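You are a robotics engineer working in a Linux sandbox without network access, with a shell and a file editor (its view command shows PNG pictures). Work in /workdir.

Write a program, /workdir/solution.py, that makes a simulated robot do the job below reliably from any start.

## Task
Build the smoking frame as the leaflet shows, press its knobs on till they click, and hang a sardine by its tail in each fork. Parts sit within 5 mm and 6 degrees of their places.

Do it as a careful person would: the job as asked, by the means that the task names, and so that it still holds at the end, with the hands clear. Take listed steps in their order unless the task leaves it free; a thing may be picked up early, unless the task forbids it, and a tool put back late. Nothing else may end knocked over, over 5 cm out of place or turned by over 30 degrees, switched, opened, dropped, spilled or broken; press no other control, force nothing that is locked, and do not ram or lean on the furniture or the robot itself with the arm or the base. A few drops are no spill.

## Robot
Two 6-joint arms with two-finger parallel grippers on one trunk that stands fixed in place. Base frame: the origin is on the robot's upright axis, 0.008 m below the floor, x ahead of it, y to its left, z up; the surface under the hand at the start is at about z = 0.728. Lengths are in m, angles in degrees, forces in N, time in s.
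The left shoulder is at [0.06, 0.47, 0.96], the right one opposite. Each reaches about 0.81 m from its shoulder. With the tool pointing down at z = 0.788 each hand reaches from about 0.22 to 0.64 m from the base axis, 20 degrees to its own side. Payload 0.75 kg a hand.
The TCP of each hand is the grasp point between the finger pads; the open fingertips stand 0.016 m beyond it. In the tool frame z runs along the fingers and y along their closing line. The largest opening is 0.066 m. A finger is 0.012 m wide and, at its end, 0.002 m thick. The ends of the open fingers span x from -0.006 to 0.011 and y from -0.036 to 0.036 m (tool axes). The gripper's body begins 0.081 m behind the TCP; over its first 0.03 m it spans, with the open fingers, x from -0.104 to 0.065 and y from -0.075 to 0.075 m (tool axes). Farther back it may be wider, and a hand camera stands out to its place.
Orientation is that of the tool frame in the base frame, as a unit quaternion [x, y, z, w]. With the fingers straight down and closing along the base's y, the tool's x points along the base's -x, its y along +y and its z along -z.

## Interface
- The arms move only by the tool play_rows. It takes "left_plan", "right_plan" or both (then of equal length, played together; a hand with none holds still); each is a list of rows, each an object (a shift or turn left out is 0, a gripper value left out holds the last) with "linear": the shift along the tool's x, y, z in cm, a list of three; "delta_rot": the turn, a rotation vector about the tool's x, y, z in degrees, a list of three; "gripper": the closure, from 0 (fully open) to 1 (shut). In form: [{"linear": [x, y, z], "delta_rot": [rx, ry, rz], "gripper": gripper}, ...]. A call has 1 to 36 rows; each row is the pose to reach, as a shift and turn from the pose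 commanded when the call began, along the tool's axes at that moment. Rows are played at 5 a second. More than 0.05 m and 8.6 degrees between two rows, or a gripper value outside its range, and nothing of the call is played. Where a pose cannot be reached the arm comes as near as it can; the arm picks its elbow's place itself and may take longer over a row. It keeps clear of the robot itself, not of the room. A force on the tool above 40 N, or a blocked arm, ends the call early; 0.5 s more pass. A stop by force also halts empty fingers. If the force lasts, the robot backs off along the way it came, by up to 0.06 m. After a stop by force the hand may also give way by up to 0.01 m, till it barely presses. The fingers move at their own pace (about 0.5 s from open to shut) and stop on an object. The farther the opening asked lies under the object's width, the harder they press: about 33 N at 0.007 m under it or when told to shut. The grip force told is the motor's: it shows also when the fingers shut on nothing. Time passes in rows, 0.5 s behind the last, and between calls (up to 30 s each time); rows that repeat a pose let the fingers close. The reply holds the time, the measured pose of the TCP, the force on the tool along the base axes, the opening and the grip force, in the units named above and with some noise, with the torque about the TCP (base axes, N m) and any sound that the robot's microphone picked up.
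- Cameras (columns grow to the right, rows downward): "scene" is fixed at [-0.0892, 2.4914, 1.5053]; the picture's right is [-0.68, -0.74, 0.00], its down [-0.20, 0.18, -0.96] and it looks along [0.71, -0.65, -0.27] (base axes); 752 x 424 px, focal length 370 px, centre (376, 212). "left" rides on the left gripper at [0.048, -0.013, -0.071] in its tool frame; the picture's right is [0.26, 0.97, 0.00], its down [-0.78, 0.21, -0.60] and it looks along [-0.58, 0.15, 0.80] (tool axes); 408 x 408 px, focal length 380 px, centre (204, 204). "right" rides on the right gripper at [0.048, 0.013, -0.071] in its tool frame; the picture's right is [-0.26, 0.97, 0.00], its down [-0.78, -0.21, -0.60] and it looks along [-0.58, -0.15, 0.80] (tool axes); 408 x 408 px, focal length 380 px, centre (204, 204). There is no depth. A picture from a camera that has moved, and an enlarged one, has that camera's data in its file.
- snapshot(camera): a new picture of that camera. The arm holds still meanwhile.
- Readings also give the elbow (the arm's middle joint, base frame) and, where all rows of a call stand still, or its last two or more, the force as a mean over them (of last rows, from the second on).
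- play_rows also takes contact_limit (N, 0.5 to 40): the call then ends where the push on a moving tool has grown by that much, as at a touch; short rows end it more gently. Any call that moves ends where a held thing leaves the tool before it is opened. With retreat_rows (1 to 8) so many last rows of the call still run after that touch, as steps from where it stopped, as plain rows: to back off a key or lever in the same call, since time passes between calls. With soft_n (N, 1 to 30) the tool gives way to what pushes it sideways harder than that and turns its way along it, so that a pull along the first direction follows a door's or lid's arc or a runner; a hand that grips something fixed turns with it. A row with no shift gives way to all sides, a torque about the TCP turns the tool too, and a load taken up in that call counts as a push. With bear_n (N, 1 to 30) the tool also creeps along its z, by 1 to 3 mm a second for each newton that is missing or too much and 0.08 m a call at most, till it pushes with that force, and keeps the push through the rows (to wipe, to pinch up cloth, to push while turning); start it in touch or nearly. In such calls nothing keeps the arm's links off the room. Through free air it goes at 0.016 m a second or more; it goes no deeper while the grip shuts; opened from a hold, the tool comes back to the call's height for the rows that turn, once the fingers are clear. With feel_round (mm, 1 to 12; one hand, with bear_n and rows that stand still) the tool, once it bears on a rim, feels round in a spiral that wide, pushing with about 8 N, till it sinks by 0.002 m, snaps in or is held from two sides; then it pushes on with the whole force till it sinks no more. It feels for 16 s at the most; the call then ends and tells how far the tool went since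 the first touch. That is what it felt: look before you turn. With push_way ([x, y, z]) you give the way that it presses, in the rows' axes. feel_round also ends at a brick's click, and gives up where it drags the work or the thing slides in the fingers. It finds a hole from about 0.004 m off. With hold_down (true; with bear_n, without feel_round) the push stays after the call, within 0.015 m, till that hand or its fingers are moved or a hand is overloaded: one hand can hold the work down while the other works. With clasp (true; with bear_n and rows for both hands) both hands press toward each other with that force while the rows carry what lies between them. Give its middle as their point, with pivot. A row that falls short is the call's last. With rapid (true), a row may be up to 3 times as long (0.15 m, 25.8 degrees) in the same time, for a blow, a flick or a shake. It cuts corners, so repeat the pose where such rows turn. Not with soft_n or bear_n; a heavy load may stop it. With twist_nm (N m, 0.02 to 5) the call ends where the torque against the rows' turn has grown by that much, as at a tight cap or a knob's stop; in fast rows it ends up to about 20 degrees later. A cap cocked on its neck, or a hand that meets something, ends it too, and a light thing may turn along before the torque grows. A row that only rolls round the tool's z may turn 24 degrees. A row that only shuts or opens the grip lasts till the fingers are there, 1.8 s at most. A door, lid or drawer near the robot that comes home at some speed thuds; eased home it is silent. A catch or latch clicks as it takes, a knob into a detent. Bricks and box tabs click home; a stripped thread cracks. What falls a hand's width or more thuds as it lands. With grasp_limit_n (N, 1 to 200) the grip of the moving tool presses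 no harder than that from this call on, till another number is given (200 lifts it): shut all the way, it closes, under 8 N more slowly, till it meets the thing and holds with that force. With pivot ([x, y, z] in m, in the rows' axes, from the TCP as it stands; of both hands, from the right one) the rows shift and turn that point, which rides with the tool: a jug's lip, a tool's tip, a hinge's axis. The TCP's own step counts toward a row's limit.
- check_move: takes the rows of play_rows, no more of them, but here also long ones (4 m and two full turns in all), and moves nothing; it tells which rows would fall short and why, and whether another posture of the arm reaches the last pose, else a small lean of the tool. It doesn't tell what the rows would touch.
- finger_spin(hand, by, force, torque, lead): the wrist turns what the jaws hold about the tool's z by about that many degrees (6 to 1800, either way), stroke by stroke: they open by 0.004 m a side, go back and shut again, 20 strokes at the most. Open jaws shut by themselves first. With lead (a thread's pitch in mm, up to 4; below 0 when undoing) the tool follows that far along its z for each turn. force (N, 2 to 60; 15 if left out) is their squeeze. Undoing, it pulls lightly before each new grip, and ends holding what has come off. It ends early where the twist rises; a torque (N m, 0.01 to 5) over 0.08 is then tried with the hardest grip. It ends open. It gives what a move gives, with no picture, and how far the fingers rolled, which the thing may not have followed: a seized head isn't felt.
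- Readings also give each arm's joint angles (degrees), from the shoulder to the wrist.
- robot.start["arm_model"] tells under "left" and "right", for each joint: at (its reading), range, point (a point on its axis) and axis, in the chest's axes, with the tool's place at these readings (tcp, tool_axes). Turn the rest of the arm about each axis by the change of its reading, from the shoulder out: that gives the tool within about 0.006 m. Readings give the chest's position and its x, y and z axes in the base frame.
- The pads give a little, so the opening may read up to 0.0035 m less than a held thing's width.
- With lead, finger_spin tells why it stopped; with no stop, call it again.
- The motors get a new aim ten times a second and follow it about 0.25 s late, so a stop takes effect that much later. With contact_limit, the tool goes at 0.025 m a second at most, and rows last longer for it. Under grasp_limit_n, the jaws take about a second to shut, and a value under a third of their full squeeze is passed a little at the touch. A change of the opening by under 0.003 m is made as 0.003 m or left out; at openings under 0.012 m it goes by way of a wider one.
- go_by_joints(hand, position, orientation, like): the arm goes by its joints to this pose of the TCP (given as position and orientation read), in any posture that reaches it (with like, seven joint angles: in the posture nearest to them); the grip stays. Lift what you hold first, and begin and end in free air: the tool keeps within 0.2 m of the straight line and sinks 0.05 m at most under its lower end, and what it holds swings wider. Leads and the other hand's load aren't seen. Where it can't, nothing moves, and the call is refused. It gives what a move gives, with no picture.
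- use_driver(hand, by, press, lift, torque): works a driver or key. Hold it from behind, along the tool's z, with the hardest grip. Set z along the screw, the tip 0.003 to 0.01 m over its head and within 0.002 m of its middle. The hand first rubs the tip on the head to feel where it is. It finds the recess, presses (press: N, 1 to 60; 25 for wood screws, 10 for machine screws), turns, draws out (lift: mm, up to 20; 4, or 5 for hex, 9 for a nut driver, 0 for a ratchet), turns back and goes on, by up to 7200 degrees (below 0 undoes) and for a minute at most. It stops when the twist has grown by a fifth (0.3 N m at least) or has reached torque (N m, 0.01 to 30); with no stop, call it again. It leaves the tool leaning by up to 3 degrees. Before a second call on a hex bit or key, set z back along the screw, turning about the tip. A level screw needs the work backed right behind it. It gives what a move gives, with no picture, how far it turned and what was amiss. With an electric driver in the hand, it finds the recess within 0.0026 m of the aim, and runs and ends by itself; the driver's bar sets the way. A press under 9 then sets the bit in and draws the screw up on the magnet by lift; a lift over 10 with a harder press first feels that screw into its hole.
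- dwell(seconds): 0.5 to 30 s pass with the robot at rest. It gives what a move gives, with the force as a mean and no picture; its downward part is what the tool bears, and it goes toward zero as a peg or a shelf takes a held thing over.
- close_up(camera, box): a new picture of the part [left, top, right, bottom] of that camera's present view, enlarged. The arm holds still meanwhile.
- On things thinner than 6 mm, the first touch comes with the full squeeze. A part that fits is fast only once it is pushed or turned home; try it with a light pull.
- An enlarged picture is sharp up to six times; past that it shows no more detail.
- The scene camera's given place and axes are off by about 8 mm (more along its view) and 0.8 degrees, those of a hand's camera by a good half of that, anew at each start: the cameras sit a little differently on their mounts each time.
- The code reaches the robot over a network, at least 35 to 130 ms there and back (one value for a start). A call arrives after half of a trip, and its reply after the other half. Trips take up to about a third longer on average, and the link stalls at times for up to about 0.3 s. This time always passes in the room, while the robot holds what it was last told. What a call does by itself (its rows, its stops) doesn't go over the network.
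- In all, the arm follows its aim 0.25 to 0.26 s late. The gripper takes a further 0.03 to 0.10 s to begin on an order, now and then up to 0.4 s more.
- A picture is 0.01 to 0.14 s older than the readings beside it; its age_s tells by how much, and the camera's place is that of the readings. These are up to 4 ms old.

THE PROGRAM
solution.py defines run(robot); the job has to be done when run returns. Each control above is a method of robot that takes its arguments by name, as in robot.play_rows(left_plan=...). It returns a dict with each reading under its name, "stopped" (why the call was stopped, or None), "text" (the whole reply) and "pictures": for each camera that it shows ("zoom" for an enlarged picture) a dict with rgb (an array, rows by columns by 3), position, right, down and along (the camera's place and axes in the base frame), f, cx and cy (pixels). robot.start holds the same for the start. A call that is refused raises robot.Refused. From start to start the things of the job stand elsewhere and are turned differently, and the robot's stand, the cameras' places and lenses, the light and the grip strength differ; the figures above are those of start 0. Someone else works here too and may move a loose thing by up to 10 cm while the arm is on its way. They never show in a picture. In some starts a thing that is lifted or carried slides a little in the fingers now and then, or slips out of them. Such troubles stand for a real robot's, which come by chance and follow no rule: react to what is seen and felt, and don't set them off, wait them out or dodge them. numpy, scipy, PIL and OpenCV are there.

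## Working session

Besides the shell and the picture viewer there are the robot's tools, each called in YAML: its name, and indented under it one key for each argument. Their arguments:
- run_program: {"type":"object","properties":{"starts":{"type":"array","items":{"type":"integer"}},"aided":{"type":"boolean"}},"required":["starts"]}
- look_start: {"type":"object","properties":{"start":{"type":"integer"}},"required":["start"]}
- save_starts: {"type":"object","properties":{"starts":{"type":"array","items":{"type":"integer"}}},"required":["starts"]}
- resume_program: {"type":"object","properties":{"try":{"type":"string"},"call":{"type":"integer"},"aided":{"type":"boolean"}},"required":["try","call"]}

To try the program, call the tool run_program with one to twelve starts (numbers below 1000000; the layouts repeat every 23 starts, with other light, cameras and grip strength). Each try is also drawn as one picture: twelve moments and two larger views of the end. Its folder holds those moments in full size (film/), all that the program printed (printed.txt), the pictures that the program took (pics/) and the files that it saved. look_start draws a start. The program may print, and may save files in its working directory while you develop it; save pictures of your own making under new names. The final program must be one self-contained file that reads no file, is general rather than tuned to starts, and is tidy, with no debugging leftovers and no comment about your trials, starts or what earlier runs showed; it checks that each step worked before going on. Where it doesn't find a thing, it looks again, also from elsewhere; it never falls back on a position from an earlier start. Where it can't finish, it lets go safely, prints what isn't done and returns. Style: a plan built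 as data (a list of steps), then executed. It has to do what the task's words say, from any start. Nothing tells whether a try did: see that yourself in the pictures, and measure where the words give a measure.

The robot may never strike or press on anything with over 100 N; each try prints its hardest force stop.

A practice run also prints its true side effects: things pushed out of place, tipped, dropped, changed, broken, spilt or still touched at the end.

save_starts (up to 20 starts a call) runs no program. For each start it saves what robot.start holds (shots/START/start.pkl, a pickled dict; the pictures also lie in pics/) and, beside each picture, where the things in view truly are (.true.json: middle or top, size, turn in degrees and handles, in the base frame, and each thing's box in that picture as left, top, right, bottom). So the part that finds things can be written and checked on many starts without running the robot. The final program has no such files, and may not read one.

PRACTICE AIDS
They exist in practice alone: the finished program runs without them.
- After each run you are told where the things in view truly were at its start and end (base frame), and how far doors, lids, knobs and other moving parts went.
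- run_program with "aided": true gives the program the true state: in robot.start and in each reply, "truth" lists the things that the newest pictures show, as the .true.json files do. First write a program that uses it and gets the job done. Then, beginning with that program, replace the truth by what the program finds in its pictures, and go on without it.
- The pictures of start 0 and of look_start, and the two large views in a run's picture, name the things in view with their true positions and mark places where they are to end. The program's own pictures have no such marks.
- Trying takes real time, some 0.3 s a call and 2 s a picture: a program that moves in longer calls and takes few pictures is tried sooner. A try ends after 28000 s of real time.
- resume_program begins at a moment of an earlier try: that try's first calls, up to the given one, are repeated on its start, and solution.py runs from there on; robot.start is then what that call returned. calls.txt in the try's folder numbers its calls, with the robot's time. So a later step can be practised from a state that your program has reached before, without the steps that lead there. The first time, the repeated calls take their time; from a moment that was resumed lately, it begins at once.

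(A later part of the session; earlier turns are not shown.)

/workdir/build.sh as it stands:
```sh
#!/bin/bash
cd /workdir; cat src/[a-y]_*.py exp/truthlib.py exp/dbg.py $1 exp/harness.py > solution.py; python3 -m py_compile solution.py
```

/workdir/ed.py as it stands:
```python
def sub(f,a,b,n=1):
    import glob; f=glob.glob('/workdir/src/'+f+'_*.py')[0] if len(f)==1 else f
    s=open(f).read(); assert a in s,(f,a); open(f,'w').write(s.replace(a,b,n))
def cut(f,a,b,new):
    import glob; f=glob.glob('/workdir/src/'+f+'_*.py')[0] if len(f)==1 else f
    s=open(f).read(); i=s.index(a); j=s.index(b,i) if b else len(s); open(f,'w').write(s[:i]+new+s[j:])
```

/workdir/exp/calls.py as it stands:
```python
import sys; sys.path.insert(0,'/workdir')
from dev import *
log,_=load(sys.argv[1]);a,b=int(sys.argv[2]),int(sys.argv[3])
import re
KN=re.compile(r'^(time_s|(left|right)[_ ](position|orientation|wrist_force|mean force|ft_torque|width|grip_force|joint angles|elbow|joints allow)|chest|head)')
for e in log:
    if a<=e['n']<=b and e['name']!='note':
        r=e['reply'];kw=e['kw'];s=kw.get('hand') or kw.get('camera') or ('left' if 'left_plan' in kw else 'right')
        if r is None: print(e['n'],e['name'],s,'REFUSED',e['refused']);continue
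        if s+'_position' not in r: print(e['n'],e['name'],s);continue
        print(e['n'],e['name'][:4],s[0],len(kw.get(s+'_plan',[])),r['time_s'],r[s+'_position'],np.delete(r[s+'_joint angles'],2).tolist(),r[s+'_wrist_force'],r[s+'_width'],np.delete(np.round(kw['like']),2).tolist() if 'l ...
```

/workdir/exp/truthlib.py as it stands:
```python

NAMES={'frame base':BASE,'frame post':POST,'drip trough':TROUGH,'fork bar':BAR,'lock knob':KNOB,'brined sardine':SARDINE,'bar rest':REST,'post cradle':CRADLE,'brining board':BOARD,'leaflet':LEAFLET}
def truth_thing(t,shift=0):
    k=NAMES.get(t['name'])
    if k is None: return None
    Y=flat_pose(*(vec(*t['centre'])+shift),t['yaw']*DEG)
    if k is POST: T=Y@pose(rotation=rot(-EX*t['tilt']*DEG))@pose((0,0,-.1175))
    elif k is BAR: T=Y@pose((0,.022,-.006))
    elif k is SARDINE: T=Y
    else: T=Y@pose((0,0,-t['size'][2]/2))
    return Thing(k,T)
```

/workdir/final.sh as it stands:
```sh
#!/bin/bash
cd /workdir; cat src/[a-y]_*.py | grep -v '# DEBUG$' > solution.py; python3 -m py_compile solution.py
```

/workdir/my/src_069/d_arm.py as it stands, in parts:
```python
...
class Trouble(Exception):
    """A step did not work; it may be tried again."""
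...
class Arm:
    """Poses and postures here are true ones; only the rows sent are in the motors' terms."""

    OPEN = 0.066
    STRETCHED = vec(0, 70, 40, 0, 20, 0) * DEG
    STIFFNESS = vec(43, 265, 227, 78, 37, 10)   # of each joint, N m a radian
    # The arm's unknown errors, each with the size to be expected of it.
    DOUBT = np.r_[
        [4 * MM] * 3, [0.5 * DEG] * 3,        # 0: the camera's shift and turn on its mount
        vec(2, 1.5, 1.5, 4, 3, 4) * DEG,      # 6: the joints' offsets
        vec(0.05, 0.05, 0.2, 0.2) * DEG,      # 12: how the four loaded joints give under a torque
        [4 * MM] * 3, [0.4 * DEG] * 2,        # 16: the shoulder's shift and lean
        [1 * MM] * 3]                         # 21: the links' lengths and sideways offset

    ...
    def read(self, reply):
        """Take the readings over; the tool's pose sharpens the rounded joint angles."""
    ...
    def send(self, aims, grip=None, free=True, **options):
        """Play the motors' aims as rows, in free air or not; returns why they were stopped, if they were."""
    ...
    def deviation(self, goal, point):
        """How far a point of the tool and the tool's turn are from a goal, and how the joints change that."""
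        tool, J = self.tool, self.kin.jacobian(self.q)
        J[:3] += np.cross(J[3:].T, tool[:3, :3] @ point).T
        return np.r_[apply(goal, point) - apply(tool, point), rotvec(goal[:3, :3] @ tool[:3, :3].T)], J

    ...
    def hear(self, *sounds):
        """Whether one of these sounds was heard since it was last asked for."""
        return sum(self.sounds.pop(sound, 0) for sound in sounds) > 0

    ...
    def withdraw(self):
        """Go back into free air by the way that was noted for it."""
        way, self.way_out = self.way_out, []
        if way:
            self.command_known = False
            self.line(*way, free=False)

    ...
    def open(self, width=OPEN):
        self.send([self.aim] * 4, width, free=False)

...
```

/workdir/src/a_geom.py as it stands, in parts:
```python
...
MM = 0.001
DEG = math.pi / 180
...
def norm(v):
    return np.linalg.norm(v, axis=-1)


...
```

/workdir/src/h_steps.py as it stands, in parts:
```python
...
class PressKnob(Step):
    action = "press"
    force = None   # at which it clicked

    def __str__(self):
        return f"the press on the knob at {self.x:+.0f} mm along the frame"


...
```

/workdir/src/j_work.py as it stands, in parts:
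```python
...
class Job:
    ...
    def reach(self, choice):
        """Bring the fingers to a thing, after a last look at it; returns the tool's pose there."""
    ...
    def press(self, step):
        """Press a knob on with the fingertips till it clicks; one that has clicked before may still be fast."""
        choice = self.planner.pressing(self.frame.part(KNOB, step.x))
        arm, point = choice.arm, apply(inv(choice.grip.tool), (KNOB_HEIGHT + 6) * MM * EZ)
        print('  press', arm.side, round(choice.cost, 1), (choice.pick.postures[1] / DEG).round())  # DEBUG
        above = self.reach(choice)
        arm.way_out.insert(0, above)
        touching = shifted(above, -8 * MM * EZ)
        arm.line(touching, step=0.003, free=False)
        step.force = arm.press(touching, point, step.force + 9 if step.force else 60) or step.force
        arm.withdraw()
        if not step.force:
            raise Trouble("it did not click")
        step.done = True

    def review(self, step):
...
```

run_program:
  starts: [510001,510002,510003,510004,510005,510006]

```text
start 510001: the program ran to its end; ended at 1910 s after 894 calls; force stops 0; side effects: none; picture: runs/070_start510001/film.png
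truly, at the start (base frame, m): frame base middle [0.587, -0.523, 0.733], turned -19.0 degrees; frame post middle [0.245, -0.002, 0.732], turned -11.0 degrees; drip trough middle [0.373, -0.262, 0.726], turned -175.0 degrees; frame post middle [0.179, -0.77, 0.732], turned 172.0 degrees; drip trough middle [0.317, -0.512, 0.726], turned -102.0 degrees; fork bar middle [0.219, -0.38, 0.734], turned -96.0 degrees; brined sardine middle [0.421, -0.032, 0.734], turned -87.0 degrees; brined sardine middle [0.481, -0.081, 0.734], turned 85.0 degrees; brined sardine middle [0.547, -0.085, 0.734], turned 88.0 degrees; brined sardine middle [0.314, -0.76, 0.734], turned -96.0 degrees; brined sardine middle [0.379, -0.769, 0.734], turned -101.0 degrees; brined sardine middle [0.549, -0.772, 0.724], turned 87.0 degrees; lock knob middle [0.312, -0.074, 0.73], turned -68.0 degrees; lock knob middle [0.255, -0.648, 0.73], turned -92.0 degrees; post cradle middle [0.242, -0.014, 0.723], turned -101.0 degrees; brining board middle [0.481, -0.083, 0.719], turned -93.0 degrees
truly, at the end (base frame, m): frame base middle [0.558, -0.476, 0.733], turned -64.0 degrees; frame post middle [0.67, -0.632, 0.84], turned 150.0 degrees; drip trough middle [0.511, -0.404, 0.734], turned 116.0 degrees; frame post middle [0.501, -0.292, 0.84], turned 4.0 degrees; drip trough middle [0.589, -0.557, 0.734], turned -64.0 degrees; fork bar middle [0.564, -0.473, 0.938], turned -64.0 degrees; brined sardine middle [0.508, -0.339, 0.869], turned 16.0 degrees; brined sardine middle [0.611, -0.547, 0.869], turned 26.0 degrees; brined sardine middle [0.58, -0.498, 0.869], turned 31.0 degrees; brined sardine middle [0.636, -0.599, 0.869], turned 22.0 degrees; brined sardine middle [0.534, -0.391,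 0.869], turned 18.0 degrees; brined sardine middle [0.559, -0.443, 0.869], turned 32.0 degrees; lock knob middle [0.499, -0.293, 0.956], turned -87.0 degrees; lock knob middle [0.668, -0.633, 0.956], turned -4.0 degrees
the fork bar at +0 mm along the frame: it has shifted in the hand

start 510002: the program ran to its end; ended at 1392 s after 673 calls; force stops 1, the hardest at 40 N; side effects: none; picture: runs/070_start510002/film.png
truly, at the start (base frame, m): frame base middle [0.582, -0.128, 0.736], turned -98.0 degrees; frame post middle [0.342, 0.222, 0.736], turned -10.0 degrees; drip trough middle [0.467, -0.031, 0.73], turned -93.0 degrees; frame post middle [0.311, -0.454, 0.736], turned 177.0 degrees; drip trough middle [0.408, -0.248, 0.73], turned -86.0 degrees; fork bar middle [0.321, -0.115, 0.737], turned -93.0 degrees; brined sardine middle [0.463, 0.325, 0.737], turned 76.0 degrees; brined sardine middle [0.55, 0.246, 0.737], turned 88.0 degrees; brined sardine middle [0.616, 0.246, 0.737], turned 91.0 degrees; brined sardine middle [0.494, -0.532, 0.737], turned -72.0 degrees; brined sardine middle [0.558, -0.515, 0.737], turned -77.0 degrees; brined sardine middle [0.691, -0.49, 0.731], turned -165.0 degrees; lock knob middle [0.473, 0.085, 0.733], turned 166.0 degrees; lock knob middle [0.381, -0.368, 0.733], turned -99.0 degrees; post cradle middle [0.311, -0.441, 0.727], turned -93.0 degrees; post cradle middle [0.339, 0.21, 0.727], turned -100.0 degrees
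truly, at the end (base frame, m): frame base middle [0.582, -0.128, 0.736], turned -98.0 degrees; frame post middle [0.64, 0.055, 0.843], turned 172.0 degrees; drip trough middle [0.583, -0.04, 0.738], turned -98.0 degrees; frame post middle [0.587, -0.321, 0.843], turned 12.0 degrees; drip trough middle [0.561, -0.213, 0.738], turned -98.0 degrees; fork bar middle [0.591, -0.129, 0.941], turned -98.0 degrees; brined sardine middle [0.463, 0.325, 0.737], turned 76.0 degrees; brined sardine middle [0.55, 0.246, 0.737], turned 88.0 degrees; brined sardine middle [0.616, 0.246, 0.737], turned 91.0 degrees; brined sardine middle [0.494, -0.532, 0.737], turned -72.0 degrees; brined sardine middle [0.558, -0.515, 0.737], turned -77.0 degrees; brined sardine middle [0.691, -0.49, 0.731], turned -165.0 degrees; lock knob middle [0.64, 0.055, 0.96], turned -167.0 degrees; lock knob middle [0.587, -0.321, 0.961], turned -173.0 degrees
the trough at +86 mm along the frame: it lies elsewhere
the press on the knob at -190 mm along the frame: it did not click
the press on the knob at -190 mm along the frame: it did not click
the press on the knob at -190 mm along the frame: it did not click
the press on the knob at -190 mm along the frame: it did not click
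the press on the knob at -190 mm along the frame: it did not click
the press on the knob at -190 mm along the frame: it did not click
the press on the knob at -190 mm along the frame: it did not click
the press on the knob at -190 mm along the frame: it did not click
the press on the knob at -190 mm along the frame: it did not click
the press on the knob at -190 mm along the frame: it did not click
the press on the knob at -190 mm along the frame: it did not click
the press on the knob at -190 mm along the frame: it did not click
the press on the knob at -190 mm along the frame: it did not click
the press on the knob at -190 mm along the frame: it did not click
Giving up: Trouble('the press on the knob at -190 mm along the frame keeps failing')
Not done: the press on the knob at -190 mm along the frame
Not done: the press on the knob at +190 mm along the frame
Not done: the sardine at -145 mm along the frame
Not done: the sardine at +145 mm along the frame
Not done: the sardine at -87 mm along the frame
Not done: the sardine at +87 mm along the frame
Not done: the sardine at -29 mm along the frame
Not done: the sardine at +29 mm along the frame
Not done: the return of the boards
Not done: the last look at the sardines

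start 510003: the program ran to its end; ended at 2145 s after 963 calls; force stops 0; side effects: none; picture: runs/070_start510003/film.png
truly, at the start (base frame, m): frame base middle [0.536, 0.065, 0.729], turned -90.0 degrees; frame post middle [0.341, 0.451, 0.728], turned -12.0 degrees; drip trough middle [0.414, 0.168, 0.723], turned -97.0 degrees; frame post middle [0.282, -0.312, 0.728], turned -176.0 degrees; drip trough middle [0.416, -0.042, 0.723], turned -96.0 degrees; fork bar middle [0.322, 0.063, 0.73], turned -92.0 degrees; brined sardine middle [0.567, 0.448, 0.73], turned 90.0 degrees; brined sardine middle [0.624, 0.516, 0.73], turned 96.0 degrees; brined sardine middle [0.451, -0.337, 0.73], turned -85.0 degrees; brined sardine middle [0.517, -0.335, 0.73], turned -90.0 degrees; brined sardine middle [0.663, -0.338, 0.724], turned -11.0 degrees; lock knob middle [0.44, 0.291, 0.726], turned -58.0 degrees; lock knob middle [0.356, -0.186, 0.726], turned -174.0 degrees; bar rest middle [0.342, 0.063, 0.718], turned -92.0 degrees; post cradle middle [0.337, 0.439, 0.72], turned -102.0 degrees; post cradle middle [0.28, -0.299, 0.72], turned -86.0 degrees
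truly, at the end (base frame, m): frame base middle [0.52, 0.067, 0.729], turned -95.0 degrees; frame post middle [0.565, 0.254, 0.836], turned 156.0 degrees; drip trough middle [0.515, 0.153, 0.731], turned -95.0 degrees; frame post middle [0.535, -0.125, 0.836], turned 32.0 degrees; drip trough middle [0.504, -0.017, 0.731], turned -95.0 degrees; fork bar middle [0.526, 0.066, 0.934], turned -95.0 degrees; brined sardine middle [0.548, 0.21, 0.865], turned 13.0 degrees; brined sardine middle [0.539, 0.094, 0.865], turned 137.0 degrees; brined sardine middle [0.544, 0.152, 0.865], turned -47.0 degrees; brined sardine middle [0.535, 0.037, 0.865], turned -62.0 degrees; brined sardine middle [0.526, -0.021, 0.865], turned 54.0 degrees; brined sardine middle [0.525, -0.079, 0.865], turned 33.0 degrees; lock knob middle [0.534, -0.125, 0.953], turned 127.0 degrees
the trough at +86 mm along the frame: the trough is not in the right hand

start 510004: the program ran to its end; ended at 2490 s after 1099 calls; force stops 0; side effects: none; picture: runs/070_start510004/film.png
truly, at the start (base frame, m): frame base middle [0.601, -0.027, 0.74], turned 97.0 degrees; frame post middle [0.363, 0.35, 0.739], turned -11.0 degrees; drip trough middle [0.466, 0.079, 0.733], turned -88.0 degrees; frame post middle [0.366, -0.352, 0.739], turned 175.0 degrees; drip trough middle [0.469, -0.103, 0.733], turned -93.0 degrees; fork bar middle [0.375, -0.012, 0.741], turned -91.0 degrees; brined sardine middle [0.519, 0.351, 0.741], turned 76.0 degrees; brined sardine middle [0.587, 0.334, 0.741], turned 85.0 degrees; brined sardine middle [0.653, 0.331, 0.741], turned 88.0 degrees; brined sardine middle [0.528, -0.446, 0.741], turned -98.0 degrees; brined sardine middle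 [0.616, -0.438, 0.741], turned 98.0 degrees; brined sardine middle [0.713, -0.418, 0.735], turned 96.0 degrees; lock knob middle [0.433, 0.247, 0.737], turned -82.0 degrees; lock knob middle [0.43, -0.251, 0.737], turned -102.0 degrees; bar rest middle [0.395, -0.012, 0.728], turned -91.0 degrees; post cradle middle [0.366, -0.339, 0.73], turned -95.0 degrees
truly, at the end (base frame, m): frame base middle [0.572, -0.038, 0.74], turned 88.0 degrees; frame post middle [0.546, 0.153, 0.847], turned 158.0 degrees; drip trough middle [0.584, 0.047, 0.741], turned -91.0 degrees; frame post middle [0.535, -0.227, 0.847], turned -9.0 degrees; drip trough middle [0.58, -0.123, 0.741], turned -92.0 degrees; fork bar middle [0.564, -0.037, 0.945], turned 88.0 degrees; brined sardine middle [0.557, 0.108, 0.876], turned -7.0 degrees; brined sardine middle [0.556, 0.05, 0.876], turned 12.0 degrees; brined sardine middle [0.561, -0.008, 0.877], turned 11.0 degrees; brined sardine middle [0.548, -0.182, 0.876], turned -10.0 degrees; brined sardine middle [0.552, -0.066, 0.876], turned 4.0 degrees; brined sardine middle [0.555, -0.124, 0.876], turned -12.0 degrees; lock knob middle [0.548, 0.153, 0.964], turned -141.0 degrees; lock knob middle [0.536, -0.227, 0.964], turned -62.0 degrees
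the trough at -86 mm along the frame: it has shifted in the hand
the fork bar at +0 mm along the frame: it lies elsewhere

start 510005: the program ran to its end; ended at 2637 s after 1137 calls; force stops 0; side effects: none; picture: runs/070_start510005/film.png
truly, at the start (base frame, m): frame base middle [0.613, -0.207, 0.748], turned -92.0 degrees; frame post middle [0.404, 0.157, 0.748], turned -8.0 degrees; drip trough middle [0.498, -0.1, 0.742], turned -88.0 degrees; frame post middle [0.357, -0.54, 0.748], turned -171.0 degrees; drip trough middle [0.478, -0.32, 0.742], turned 78.0 degrees; fork bar middle [0.388, -0.204, 0.75], turned -93.0 degrees; brined sardine middle [0.555, 0.164, 0.749], turned 79.0 degrees; brined sardine middle [0.619, 0.148, 0.749], turned 74.0 degrees; brined sardine middle [0.683, 0.133, 0.749], turned 77.0 degrees; brined sardine middle [0.504, -0.554, 0.749], turned -92.0 degrees; brined sardine middle [0.642, -0.586, 0.749], turned 104.0 degrees; brined sardine middle [0.784, -0.54, 0.739], turned -75.0 degrees; lock knob middle [0.456, 0.071, 0.745], turned -92.0 degrees; lock knob middle [0.434, -0.47, 0.745], turned 147.0 degrees; post cradle middle [0.401, 0.144, 0.739], turned -98.0 degrees; post cradle middle [0.354, -0.527, 0.739], turned -81.0 degrees
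truly, at the end (base frame, m): frame base middle [0.613, -0.207, 0.748], turned -92.0 degrees; frame post middle [0.649, -0.018, 0.856], turned 158.0 degrees; drip trough middle [0.605, -0.12, 0.75], turned -92.0 degrees; frame post middle [0.638, -0.397, 0.856], turned -1.0 degrees; drip trough middle [0.601, -0.291, 0.75], turned 88.0 degrees; fork bar middle [0.62, -0.207, 0.953], turned -92.0 degrees; brined sardine middle [0.631, -0.178, 0.884], turned -153.0 degrees; brined sardine middle [0.633, -0.121, 0.884], turned 155.0 degrees; brined sardine middle [0.623, -0.236, 0.885], turned -162.0 degrees; brined sardine middle [0.628, -0.295, 0.884], turned 156.0 degrees; brined sardine middle [0.626, -0.352, 0.884], turned -174.0 degrees; brined sardine middle [0.631, -0.062, 0.885], turned 161.0 degrees
the return of the boards: it lies elsewhere

start 510006: the program ran to its end; ended at 2234 s after 965 calls; force stops 0; side effects: none; picture: runs/070_start510006/film.png
truly, at the start (base frame, m): frame base middle [0.563, 0.177, 0.746], turned -96.0 degrees; frame post middle [0.381, 0.577, 0.745], turned -5.0 degrees; drip trough middle [0.468, 0.313, 0.739], turned -93.0 degrees; frame post middle [0.303, -0.136, 0.745], turned 175.0 degrees; drip trough middle [0.436, 0.082, 0.739], turned -95.0 degrees; fork bar middle [0.356, 0.214, 0.747], turned -96.0 degrees; brined sardine middle [0.529, 0.556, 0.747], turned 95.0 degrees; brined sardine middle [0.595, 0.558, 0.747], turned 90.0 degrees; brined sardine middle [0.68, 0.574, 0.747], turned -110.0 degrees; brined sardine middle [0.441, -0.224, 0.747], turned -124.0 degrees; brined sardine middle [0.544, -0.177, 0.747], turned -100.0 degrees; brined sardine middle [0.661, -0.152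, 0.739], turned 84.0 degrees; lock knob middle [0.424, 0.477, 0.743], turned -90.0 degrees; lock knob middle [0.413, -0.058, 0.743], turned 29.0 degrees; post cradle middle [0.303, -0.124, 0.736], turned -95.0 degrees; bar rest middle [0.376, 0.212, 0.734], turned -96.0 degrees
truly, at the end (base frame, m): frame base middle [0.563, 0.177, 0.746], turned -96.0 degrees; frame post middle [0.612, 0.363, 0.853], turned 174.0 degrees; drip trough middle [0.561, 0.263, 0.747], turned -96.0 degrees; frame post middle [0.574, -0.015, 0.853], turned 35.0 degrees; drip trough middle [0.543, 0.092, 0.747], turned -96.0 degrees; fork bar middle [0.569, 0.176, 0.951], turned -96.0 degrees; brined sardine middle [0.594, 0.32, 0.882], turned -26.0 degrees; brined sardine middle [0.588, 0.262, 0.882], turned -22.0 degrees; brined sardine middle [0.571, 0.089, 0.882], turned -44.0 degrees; brined sardine middle [0.582, 0.204, 0.882], turned -145.0 degrees; brined sardine middle [0.565, 0.031, 0.882], turned -49.0 degrees; brined sardine middle [0.574, 0.147, 0.882], turned 17.0 degrees; lock knob middle [0.61, 0.363, 0.97], turned -45.0 degrees; lock knob middle [0.572, -0.015, 0.97], turned -11.0 degrees
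```

```bash
cd /workdir; ls runs/070_start510002; ls runs/070_start510002/pics | tail -30 | tr '\n' ' '; head -c 600 runs/070_start510002/calls.txt; echo; grep -n -i "heard\|stop\|click\|snap" runs/070_start510002/calls.txt | head -20; grep -n "    def press" -A30 src/d_arm.py; grep -n "    def hear" -A6 src/d_arm.py
```

```text
calls.txt
film
film.png
pics
printed.txt
solution.py
462_zoom.json 462_zoom.png 466_left.json 466_left.png 479_left.json 479_left.png 500_left.json 500_left.png 518_left.json 518_left.png 537_left.json 537_left.png 555_left.json 555_left.png 579_left.json 579_left.png 597_left.json 597_left.png 615_left.json 615_left.png 637_left.json 637_left.png 657_left.json 657_left.png 676_left.json 676_left.png 694_left.json 694_left.png 712_left.json 712_left.png 1 2.4 s play_rows
2 3.3 s go_by_joints
3 3.4 s snapshot
4 7.7 s play_rows
5 8.6 s go_by_joints
6 8.7 s snapshot
7 13.7 s play_rows
8 18.2 s play_rows
9 19.2 s go_by_joints
10 20.4 s go_by_joints
11 23.9 s play_rows
12 24.0 s snapshot
13 27.8 s play_rows
14 28.9 s go_by_joints
15 29.9 s go_by_joints
16 32.2 s play_rows
17 32.4 s snapshot
18 40.5 s play_rows
19 40.6 s snapshot
20 48.7 s play_rows
21 48.9 s snapshot
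22 53.7 s play_rows
23 54.8 s go_by_joints
24 55.9 s go_by_joints
25 58.9 s play_rows
26 59.0 s snapshot
27 62.2 s play_rows
28 63.3 s go_by_joints
29 64.4 s go_by_joints
30 67.7 s pl
3:3 3.4 s snapshot
6:6 8.7 s snapshot
12:12 24.0 s snapshot
17:17 32.4 s snapshot
19:19 40.6 s snapshot
21:21 48.9 s snapshot
26:26 59.0 s snapshot
31:31 67.8 s snapshot
33:33 74.2 s snapshot
38:38 85.7 s snapshot
43:43 94.2 s snapshot
48:48 102.5 s snapshot
54:54 119.5 s snapshot
57:57 131.6 s snapshot
59:59 140.2 s snapshot
64:64 152.0 s snapshot
69:69 161.0 s snapshot
71:71 164.5 s snapshot
76:76 173.4 s snapshot
78:78 176.9 s snapshot
314:    def press(self, goal, point, most):
315-        """Push down with a point of the tool, harder and harder but without straying from the goal.
316-
317-        Returns the force at which something clicked, or None.
318-        """
319-        aims, clicked = [self.aim], None
320-        self.hear("snap", "click")
321-        for force in range(3, most + 1, 3):
322-            miss, J = self.deviation(goal, point)
323-            print('   press', force, (miss / np.repeat((MM, DEG), 3)).round(1), self.force)  # DEBUG
324-            if norm(miss[:2]) > 7 * MM or miss[2] > 12 * MM or norm(self.force) > 35:
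325-                break
326-            correction = np.linalg.lstsq(J, miss * (1.2, 1.2, 0, 0.7, 0.7, 0.7), rcond=0.01)[0]
327-            aims.append(aims[-1] + correction - 3 * J[2] / self.STIFFNESS)
328-            if self.send([(aims[-2] + aims[-1]) / 2] + aims[-1:] * 2, free=False):
329-                return None
330-            if self.hear("snap", "click"):
331-                clicked = force
332-                break
333-        self.send(aims[::-1], free=False)
334-        return clicked
335-
336-    def hear(self, *sounds):
337-        """Whether one of these sounds was heard since it was last asked for."""
338-        return sum(self.sounds.pop(sound, 0) for sound in sounds) > 0
339-
340-    def haul(self, poses):
341-        """Draw something along these poses, pulling as much harder as it drags, and ease off at the end."""
342-        strain = np.zeros(6)
343-        for T in poses + poses[-1:]:
344-            q = self.kin.nearest(T, self.q, -DEG)
336:    def hear(self, *sounds):
337-        """Whether one of these sounds was heard since it was last asked for."""
338-        return sum(self.sounds.pop(sound, 0) for sound in sounds) > 0
339-
340-    def haul(self, poses):
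341-        """Draw something along these poses, pulling as much harder as it drags, and ease off at the end."""
342-        strain = np.zeros(6)
```

```bash
cd /workdir && awk '$1>=425 && $1<=520{printf "%s:%s:%s ", $1,$2,substr($4,1,4)}' runs/070_start510002/calls.txt; cat exp/pic.py; python3 - <<'E'
import cv2,numpy as np,glob
d='runs/070_start510002/pics/'
fs=sorted(glob.glob(d+'*.png'))
print([f.split('/')[-1] for f in fs[-34:]])
ims=[cv2.resize(cv2.imread(f),(400,400)) for f in fs[-26:-20]+fs[-16:-12]+fs[-2:]]
for im,f in zip(ims,fs[-26:-20]+fs[-16:-12]+fs[-2:]): cv2.putText(im,f.split('/')[-1],(5,20),0,.6,(0,255,255),2)
cv2.imwrite('my/a.png',np.vstack([np.hstack(ims[i:i+4]) for i in range(0,12,4)]))
E
```

```text
425:968.6:play 426:971.9:play 427:973.5:play 428:974.4:go_b 429:974.5:snap 430:977.4:play 431:978.7:play 432:980.9:play 433:983.0:play 434:984.2:play 435:985.5:play 436:986.7:play 437:987.9:play 438:989.2:play 439:990.4:play 440:991.7:play 441:992.9:play 442:994.2:play 443:995.4:play 444:996.7:play 445:999.7:play 446:1003.0:play 447:1004.6:play 448:1005.5:go_b 449:1005.6:snap 450:1008.5:play 451:1010.9:play 452:1013.2:play 453:1014.5:play 454:1015.8:play 455:1017.1:play 456:1018.4:play 457:1019.6:play 458:1020.9:play 459:1022.1:play 460:1023.4:play 461:1024.6:play 462:1025.9:play 463:1028.9:play 464:1032.2:play 465:1033.8:play 466:1034.7:go_b 467:1034.8:snap 468:1037.7:play 469:1040.2:play 470:1042.2:play 471:1043.4:play 472:1044.7:play 473:1045.9:play 474:1047.2:play 475:1048.4:play 476:1049.6:play 477:1050.9:play 478:1052.1:play 479:1053.4:play 480:1054.7:play 481:1057.5:play 482:1060.7:play 483:1062.4:play 484:1063.2:go_b 485:1063.4:snap 486:1066.3:play 487:1068.5:play 488:1070.6:play 489:1071.8:play 490:1073.1:play 491:1074.3:play 492:1075.6:play 493:1076.8:play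 494:1078.1:play 495:1079.3:play 496:1080.5:play 497:1081.8:play 498:1083.0:play 499:1085.9:play 500:1089.2:play 501:1090.8:play 502:1091.7:go_b 503:1091.8:snap 504:1094.7:play 505:1096.0:play 506:1097.2:play 507:1099.5:play 508:1100.7:play 509:1102.0:play 510:1104.0:play 511:1105.3:play 512:1106.5:play 513:1107.8:play 514:1109.0:play 515:1110.3:play 516:1111.5:play 517:1112.8:play 518:1114.0:play 519:1115.2:play 520:1116.5:play """pic.py run n[:cam] ... : raw pictures"""
import sys; sys.path.insert(0,'/workdir')
from dev import *
import glob
out=[]
for a in sys.argv[1:]:
    if 'start' in a: I=pickle.load(open(glob.glob(f'/workdir/runs/{a}/**/imgs.pkl',recursive=True)[0],'rb'));continue
    n,_,c=a.partition(':')
    for (k,cam),b in I.items():
        if k==int(n) and (cam[0]==c or not c and cam!='scene'):
            im=cv2.imdecode(np.frombuffer(b,np.uint8),1)
            if cam=='scene': im=im[120:340,270:490]
            im=cv2.resize(im,(350,350),interpolation=cv2.INTER_AREA);cv2.putText(im,f'{n} {cam}',(3,16),0,.6,(255,255,0),2);out.append(im)
mont('/workdir/my/a.png',out,4)
['360_zoom.png', '361_zoom.png', '364_zoom.png', '365_zoom.png', '370_zoom.png', '371_zoom.png', '380_left.png', '391_zoom.png', '397_zoom.png', '403_zoom.png', '408_zoom.png', '412_zoom.png', '419_zoom.png', '426_right.png', '436_zoom.png', '441_zoom.png', '449_zoom.png', '451_zoom.png', '455_zoom.png', '462_zoom.png', '466_left.png', '479_left.png', '500_left.png', '518_left.png', '537_left.png', '555_left.png', '579_left.png', '597_left.png', '615_left.png', '637_left.png', '657_left.png', '676_left.png', '694_left.png', '712_left.png']
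```

View /workdir/my/a.png

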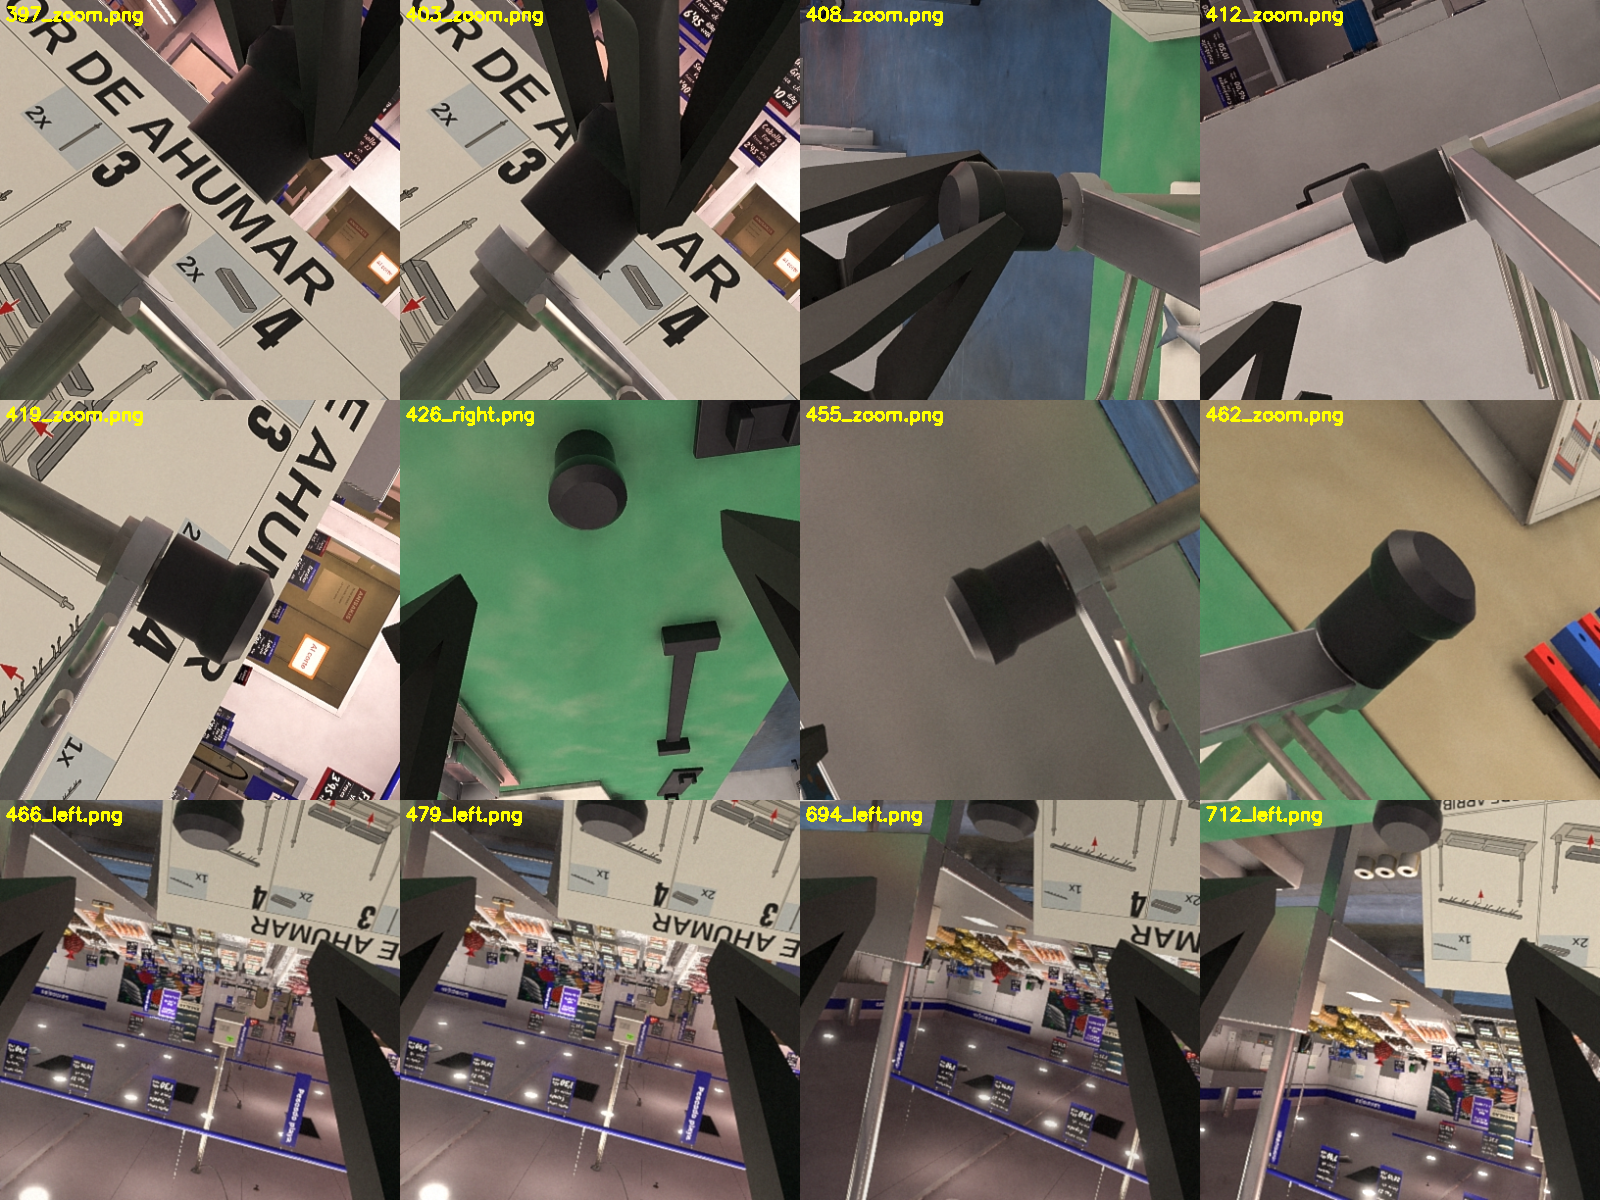

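```bash
cd /workdir && awk '$1>=335 && $1<=428{printf "%s:%s:%s ", $1,$2,substr($4,1,4)}' runs/070_start510002/calls.txt; echo; python3 - <<'E'
import re,glob,collections,numpy as np
out=[]
for f in sorted(glob.glob('runs/0[4-6]*/out.txt')):
    L=open(f).read().split('\n')
    for i,l in enumerate(L):
        if l.startswith('   press') and not L[i+1].startswith('   press'):
            v=[float(x) for x in re.findall(r'-?\d+\.?\d*',l)];out.append((v[0],v[-1],v[3],f[5:-8]))
print(len(out),sorted(collections.Counter(o[0] for o in out).items()))
print(np.percentile([o[1] for o in out],[0,5,50,95,100]))
print(sorted(out)[:6])
E
grep -h "snap\b\|click" /dev/null; grep -A16 "press on the knob" runs/060_start4019/out.txt | head -40
```

```text
335:761.8:play 336:763.1:play 337:765.3:play 338:767.4:play 339:771.0:play 340:773.5:play 341:774.6:go_b 342:775.7:go_b 343:778.6:play 344:786.2:play 345:786.3:clos 346:789.7:play 347:790.8:go_b 348:791.9:go_b 349:796.0:play 350:796.1:clos 351:799.6:play 352:800.9:play 353:802.1:play 354:804.2:play 355:806.0:play 356:806.7:clos 357:811.0:play 358:812.2:go_b 359:813.3:go_b 360:816.3:play 361:816.5:clos 362:819.2:play 363:822.3:play 364:826.7:play 365:826.8:clos 366:832.7:play 367:833.8:go_b 368:835.0:go_b 369:842.9:play 370:846.2:play 371:846.4:clos 372:853.7:play 373:854.5:go_b 374:857.6:play 375:858.7:go_b 376:859.8:go_b 377:862.4:play 378:862.5:snap 379:865.3:play 380:866.5:play 381:868.8:play 382:870.9:play 383:874.5:play 384:882.5:play 385:884.1:play 386:891.5:play 387:891.6:clos 388:894.9:play 389:896.0:go_b 390:897.1:go_b 391:898.9:play 392:899.0:clos 393:902.6:play 394:903.9:play 395:905.1:play 396:906.4:play 397:908.4:play 398:910.5:play 399:914.2:play 400:914.3:clos 401:921.6:play 402:921.7:clos 403:924.7:play 404:927.8:play 405:930.2:play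 406:930.3:clos 407:934.0:play 408:935.0:go_b 409:936.0:go_b 410:937.2:go_b 411:939.4:play 412:939.6:clos 413:945.1:play 414:945.9:go_b 415:953.2:play 416:953.4:snap 417:956.2:play 418:958.5:play 419:960.5:play 420:961.8:play 421:963.1:play 422:964.3:play 423:965.5:play 424:966.8:play 425:968.6:play 426:971.9:play 427:973.5:play 428:974.4:go_b 
112 [(9.0, 2), (12.0, 26), (15.0, 42), (18.0, 25), (21.0, 10), (24.0, 7)]
[12.5   13.055 16.45  19.6   20.8  ]
[(9.0, 12.5, -2.5, '059_start4013'), (9.0, 13.0, -6.1, '040_start2508'), (12.0, 12.6, -2.0, '043_start81'), (12.0, 12.7, -1.9, '040_start59'), (12.0, 13.0, -1.6, '059_start4014'), (12.0, 13.1, -3.0, '048_start2104')]
the press on the knob at -190 mm along the frame try 0.5 call 485
  press left 0.9 [ 29.  26.  72.   7.  53. -14.]
    fit 492 knob [ 0.1 -0.6 -0.3  0.   0.  -0. ] 0.8
    settle 1 0.27
    settle 0 0.72
   press 3 [-0.3  1.3 -3.2  0.2  0.1  0.2] [ 1.4 -0.6  5.6]
   press 6 [-0.7  1.8 -2.8  0.5  0.5  0.3] [ 3.5 -2.3 10.6]
   press 9 [ 1.3 -0.7 -2.8 -0.2 -0.   0.2] [ 2.1 -1.1 11.8]
   press 12 [ 1.7 -1.  -2.8 -0.2 -0.2  0. ] [-0.7  0.1 14.1]
   press 15 [ 2.3 -0.3 -2.8 -0.2 -0.8  0. ] [-2.3  0.3 17.1]
the press on the knob at +190 mm along the frame try 0.5 call 503
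  press right 0.3 [ 30.  22.  73.   3.  70. -11.]
    fit 507 knob [ 0.7  1.1 -0.6 -0.  -0.   0. ] 0.73
    settle 1 0.8
    settle 0 0.35
   press 3 [-1.8 -0.7 -3.  -0.2  0.4 -0. ] [4.2 1.9 7.6]
   press 6 [-0.6  0.2 -2.8  0.   0.3 -0.1] [3.7 2.1 9.8]
   press 9 [ 2.1  0.6 -2.6  0.1 -0.3 -0.1] [-0.3  0.6 11.8]
   press 12 [ 2.1  0.3 -2.6 -0.  -0.3 -0.2] [-1.5 -1.2 14.6]
the sardine at -145 mm along the frame try 0.5 call 517
    fit 521 sardine [ 0.1 -0.5 -0.3  0.   0.  -0. ] 0.83
    settle 0 0.85
    settle 2 1.63
    shut 34.9
  put -145 left (np.float64(0.2), array([ 47.,  39., 103.,  55., -44., -31.])) call 527
    fit 537 anchor [-1.  -0.3 -0.  -0.2  0.1 -0. ] 0.75
    fit 537 sardine [-1.8  0.3  2.7 -0.1  3.8 -1.8] 0.65
```

```bash
cd /workdir && cat > exp/stop2.py <<'E'

PLAN=[p for p in PLAN if p[0] not in (HangSardine,Tidy,Review)]
Job.TRIES=4
E
./build.sh exp/stop2.py
```

```text
(no output)
```

run_program:
  starts: [510002]
  aided: true

```text
start 510002: the program ran to its end; ended at 960 s after 427 calls; force stops 0; side effects: none; picture: runs/071_start510002/film.png
truly, at the start (base frame, m): frame base middle [0.582, -0.128, 0.736], turned -98.0 degrees; frame post middle [0.342, 0.222, 0.736], turned -10.0 degrees; drip trough middle [0.467, -0.031, 0.73], turned -93.0 degrees; frame post middle [0.311, -0.454, 0.736], turned 177.0 degrees; drip trough middle [0.408, -0.248, 0.73], turned -86.0 degrees; fork bar middle [0.321, -0.115, 0.737], turned -93.0 degrees; brined sardine middle [0.463, 0.325, 0.737], turned 76.0 degrees; brined sardine middle [0.55, 0.246, 0.737], turned 88.0 degrees; brined sardine middle [0.616, 0.246, 0.737], turned 91.0 degrees; brined sardine middle [0.494, -0.532, 0.737], turned -72.0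 degrees; brined sardine middle [0.558, -0.515, 0.737], turned -77.0 degrees; brined sardine middle [0.691, -0.49, 0.731], turned -165.0 degrees; lock knob middle [0.473, 0.085, 0.733], turned 166.0 degrees; lock knob middle [0.381, -0.368, 0.733], turned -99.0 degrees; post cradle middle [0.311, -0.441, 0.727], turned -93.0 degrees; post cradle middle [0.339, 0.21, 0.727], turned -100.0 degrees
truly, at the end (base frame, m): frame base middle [0.582, -0.128, 0.736], turned -98.0 degrees; frame post middle [0.64, 0.055, 0.843], turned 172.0 degrees; drip trough middle [0.583, -0.041, 0.738], turned -98.0 degrees; frame post middle [0.587, -0.321, 0.843], turned 13.0 degrees; drip trough middle [0.56, -0.212, 0.738], turned -98.0 degrees; fork bar middle [0.591, -0.13, 0.941], turned -98.0 degrees; brined sardine middle [0.463, 0.325, 0.737], turned 76.0 degrees; brined sardine middle [0.55, 0.246, 0.737], turned 88.0 degrees; brined sardine middle [0.616, 0.246, 0.737], turned 91.0 degrees; brined sardine middle [0.494, -0.532, 0.737], turned -72.0 degrees; brined sardine middle [0.558, -0.515, 0.737], turned -77.0 degrees; brined sardine middle [0.691, -0.49, 0.731], turned -165.0 degrees; lock knob middle [0.64, 0.055, 0.96], turned -167.0 degrees; lock knob middle [0.587, -0.321, 0.96], turned -167.0 degrees
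```

```bash
cd /workdir && d=$(ls -d runs/* | tail -1); echo $d; sed -n '/press on the knob/,$p' $d/out.txt | cut -c1-150 | head -60; python3 exp/calls.py ${d:5} 1 2000 2>&1 | grep -i "heard" | cut -c1-220
```

```text
runs/071_start510002
the press on the knob at -190 mm along the frame try 0.5 call 396
  press left 3.3 [ 41.  43.  55. -40.  32.  48.]
    fit 400 knob [ 2.1 -1.6 -0.   0.  -0.  -0. ] 0.73
    settle 0 0.99
    settle 0 0.79
   press 3 [-1.  -0.4 -3.7  0.1  0.4 -0.2] [ 1.9 -1.5  3.9]
   press 6 [-0.4 -0.5 -3.2 -0.   0.1 -0.1] [-3.4  2.6  8.4]
   press 9 [ 0.4 -0.3 -3.1 -0.2 -0.1  0.1] [-0.8  0.  12.1]
   press 12 [-0.4 -2.2 -2.8 -0.4  0.1 -0.4] [ 0.   2.5 13.1]
   press 15 [-0.4 -2.7 -2.6 -0.5  0.  -0.5] [-1.7  2.3 16. ]
the press on the knob at +190 mm along the frame try 0.5 call 410
  press right 0.7 [15. 32. 57.  1. 77. -7.]
    fit 414 knob [-0.1  1.  -0.1  0.   0.  -0. ] 0.78
    settle 0 0.96
    settle 0 0.77
   press 3 [-1.5 -0.6 -2.3  0.   0.5  0.1] [4.5 0.9 4.1]
   press 6 [ 0.9 -1.1 -2.  -0.2  0.1  0.1] [4.5 0.9 7.9]
   press 9 [ 3.7 -0.2 -2.1  0.1 -0.7 -0. ] [-4.3 -1.6  6.3]
   press 12 [ 0.7 -1.  -1.9 -0.1 -0.1 -0. ] [-4.4 -1.1 10.6]
   press 15 [-0.1 -1.3 -1.9 -0.  -0.2 -0. ] [-4.4 -0.5 11. ]
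   press 18 [-0.7 -1.1 -1.9  0.   0.  -0. ] [ 4.4  0.4 17.2]
END 427 cpu 160
408 play l 3 918.9 [0.6313, 0.0555, 0.9918] [42.1, 44.2, 53.1, -42.2, 34.6, 46.2] [-2.4, 3.9, 18.8] 0.0  ['heard: snap']
423 play r 3 949.5 [0.5899, -0.3219, 0.9911] [14.7, 31.2, 58.8, 2.5, 77.4, -6.8] [4.2, 0.7, 20.7] 0.0  ['heard: snap']
```

```bash
cd /workdir && python3 - <<'E'
from ed import *
cut('d','    def press(self, goal, point, most):','    def hear(self','''    def press(self, goal, point):
        """Push down with a point of the tool, harder and harder but without straying from the goal, till something clicks.

        Returns the greatest force that was felt.
        """
        aims, force = [self.aim], 0
        for _ in range(20):
            miss, J = self.deviation(goal, point)
            force = max(force, self.force[2])
            print('   press', 3 * len(aims), (miss / np.repeat((MM, DEG), 3)).round(1), self.force)  # DEBUG
            if any(map(self.sounds.get, self.CLICKS)) or norm(miss[:2]) > 7 * MM or miss[2] > 12 * MM or norm(self.force) > 35:
                break
            correction = np.linalg.lstsq(J, miss * (1.2, 1.2, 0, 0.7, 0.7, 0.7), rcond=0.01)[0]
            aims.append(aims[-1] + correction - 3 * J[2] / self.STIFFNESS)
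            if self.send([(aims[-2] + aims[-1]) / 2] + aims[-1:] * 2, free=False):
                return force
        self.send(aims[::-1], free=False)
        return force

''')
sub('d','''    OPEN = 0.066
''','''    OPEN = 0.066
    CLICKS = "snap", "click"
''')
sub('j','''"""Press a knob on with the fingertips till it clicks; one that has clicked before may still be fast."""''','''"""Press a knob on with the fingertips till it clicks; one that keeps bearing far more than that takes is home already."""''')
sub('j','''        above = self.reach(choice)
        arm.way_out.insert''','''        arm.hear(*Arm.CLICKS)
        above = self.reach(choice)
        arm.way_out.insert''')
sub('j','''        step.force = arm.press(touching, point, step.force + 9 if step.force else 60) or step.force
        arm.withdraw()
        if not step.force:
            raise Trouble("it did not click")
        step.done = True
''','''        step.firm += arm.press(touching, point) > 28
        arm.withdraw()
        if not arm.hear(*Arm.CLICKS):
            if step.firm < 3:
                raise Trouble("it did not click")
            print(f"{step}: no click was heard, but it gives way no further")
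        step.done, step.firm = True, 0
''')
sub('h','''    force = None   # at which it clicked''','''    firm = 0   # how often it has borne a firm press without a click''')
E
grep -n "    def press" -A20 src/j_work.py; grep -n "def knob_presses" -A10 src/c_parts.py; grep -h "^  press " runs/0[4-7]*/out.txt | awk '{print $3}' | sort -n | awk '{a[NR]=$1}END{print NR,a[int(NR*.5)],a[int(NR*.8)],a[int(NR*.9)],a[int(NR*.95)],a[NR]}'
```

```text
332:    def press(self, step):
333-        """Press a knob on with the fingertips till it clicks; one that keeps bearing far more than that takes is home already."""
334-        choice = self.planner.pressing(self.frame.part(KNOB, step.x))
335-        arm, point = choice.arm, apply(inv(choice.grip.tool), (KNOB_HEIGHT + 6) * MM * EZ)
336-        print('  press', arm.side, round(choice.cost, 1), (choice.pick.postures[1] / DEG).round())  # DEBUG
337-        arm.hear(*Arm.CLICKS)
338-        above = self.reach(choice)
339-        arm.way_out.insert(0, above)
340-        touching = shifted(above, -8 * MM * EZ)
341-        arm.line(touching, step=0.003, free=False)
342-        step.firm += arm.press(touching, point) > 28
343-        arm.withdraw()
344-        if not arm.hear(*Arm.CLICKS):
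345-            if step.firm < 3:
346-                raise Trouble("it did not click")
347-            print(f"{step}: no click was heard, but it gives way no further")
348-        step.done, step.firm = True, 0
349-
350-    def review(self, step):
351-        """Have each sardine looked at once more, since hanging one may upset another."""
352-        self.frame.reopen(HangSardine)
217:def knob_presses():
218-    """The shut fingers with their lowest corner a little above the head."""
219-    return [Grip(offset(z=KNOB_HEIGHT + 6) @ T @ spin(EY, 180 + lean) @ offset(5 * np.sign(lean) - 3.1, 0, -16), 0, 0, (lean / 35) ** 2)
220-            for T in SPINS for lean in both_ways(0, 15, 30, 45, 58)]
221-
222-
223-def beads(a, b, radius):
224-    """Balls along a line."""
225-    return [(*p, radius) for p in np.linspace(a, b, 2 + int(norm(vec(*a) - b) / max(1.5 * radius, 12)))]
226-
227-
114 0.8 1.5 2.2 2.6 7.4
```

```bash
cd /workdir && ./final.sh; python3 exp/lint.py 2>&1 | tail; wc solution.py; grep -n "DEBUG\|truth\|open(" solution.py | head; cp solution.py my/final_2.py
```

```text
unused arg spots bar 2170
unused arg spots knob 2191
long []
  3110  19402 157049 solution.py
1276:    def open(self, width=OPEN):
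2275:    def reopen(self, *sorts):
2763:        arm.open(grip.opening)
2949:        arm.open(thing.grip.opening)
2997:        self.frame.reopen(Review)
3014:            self.frame.reopen(Review)
3044:        self.frame.reopen(HangSardine)
3089:                self.frame.reopen(SetKnob, PressKnob)
```

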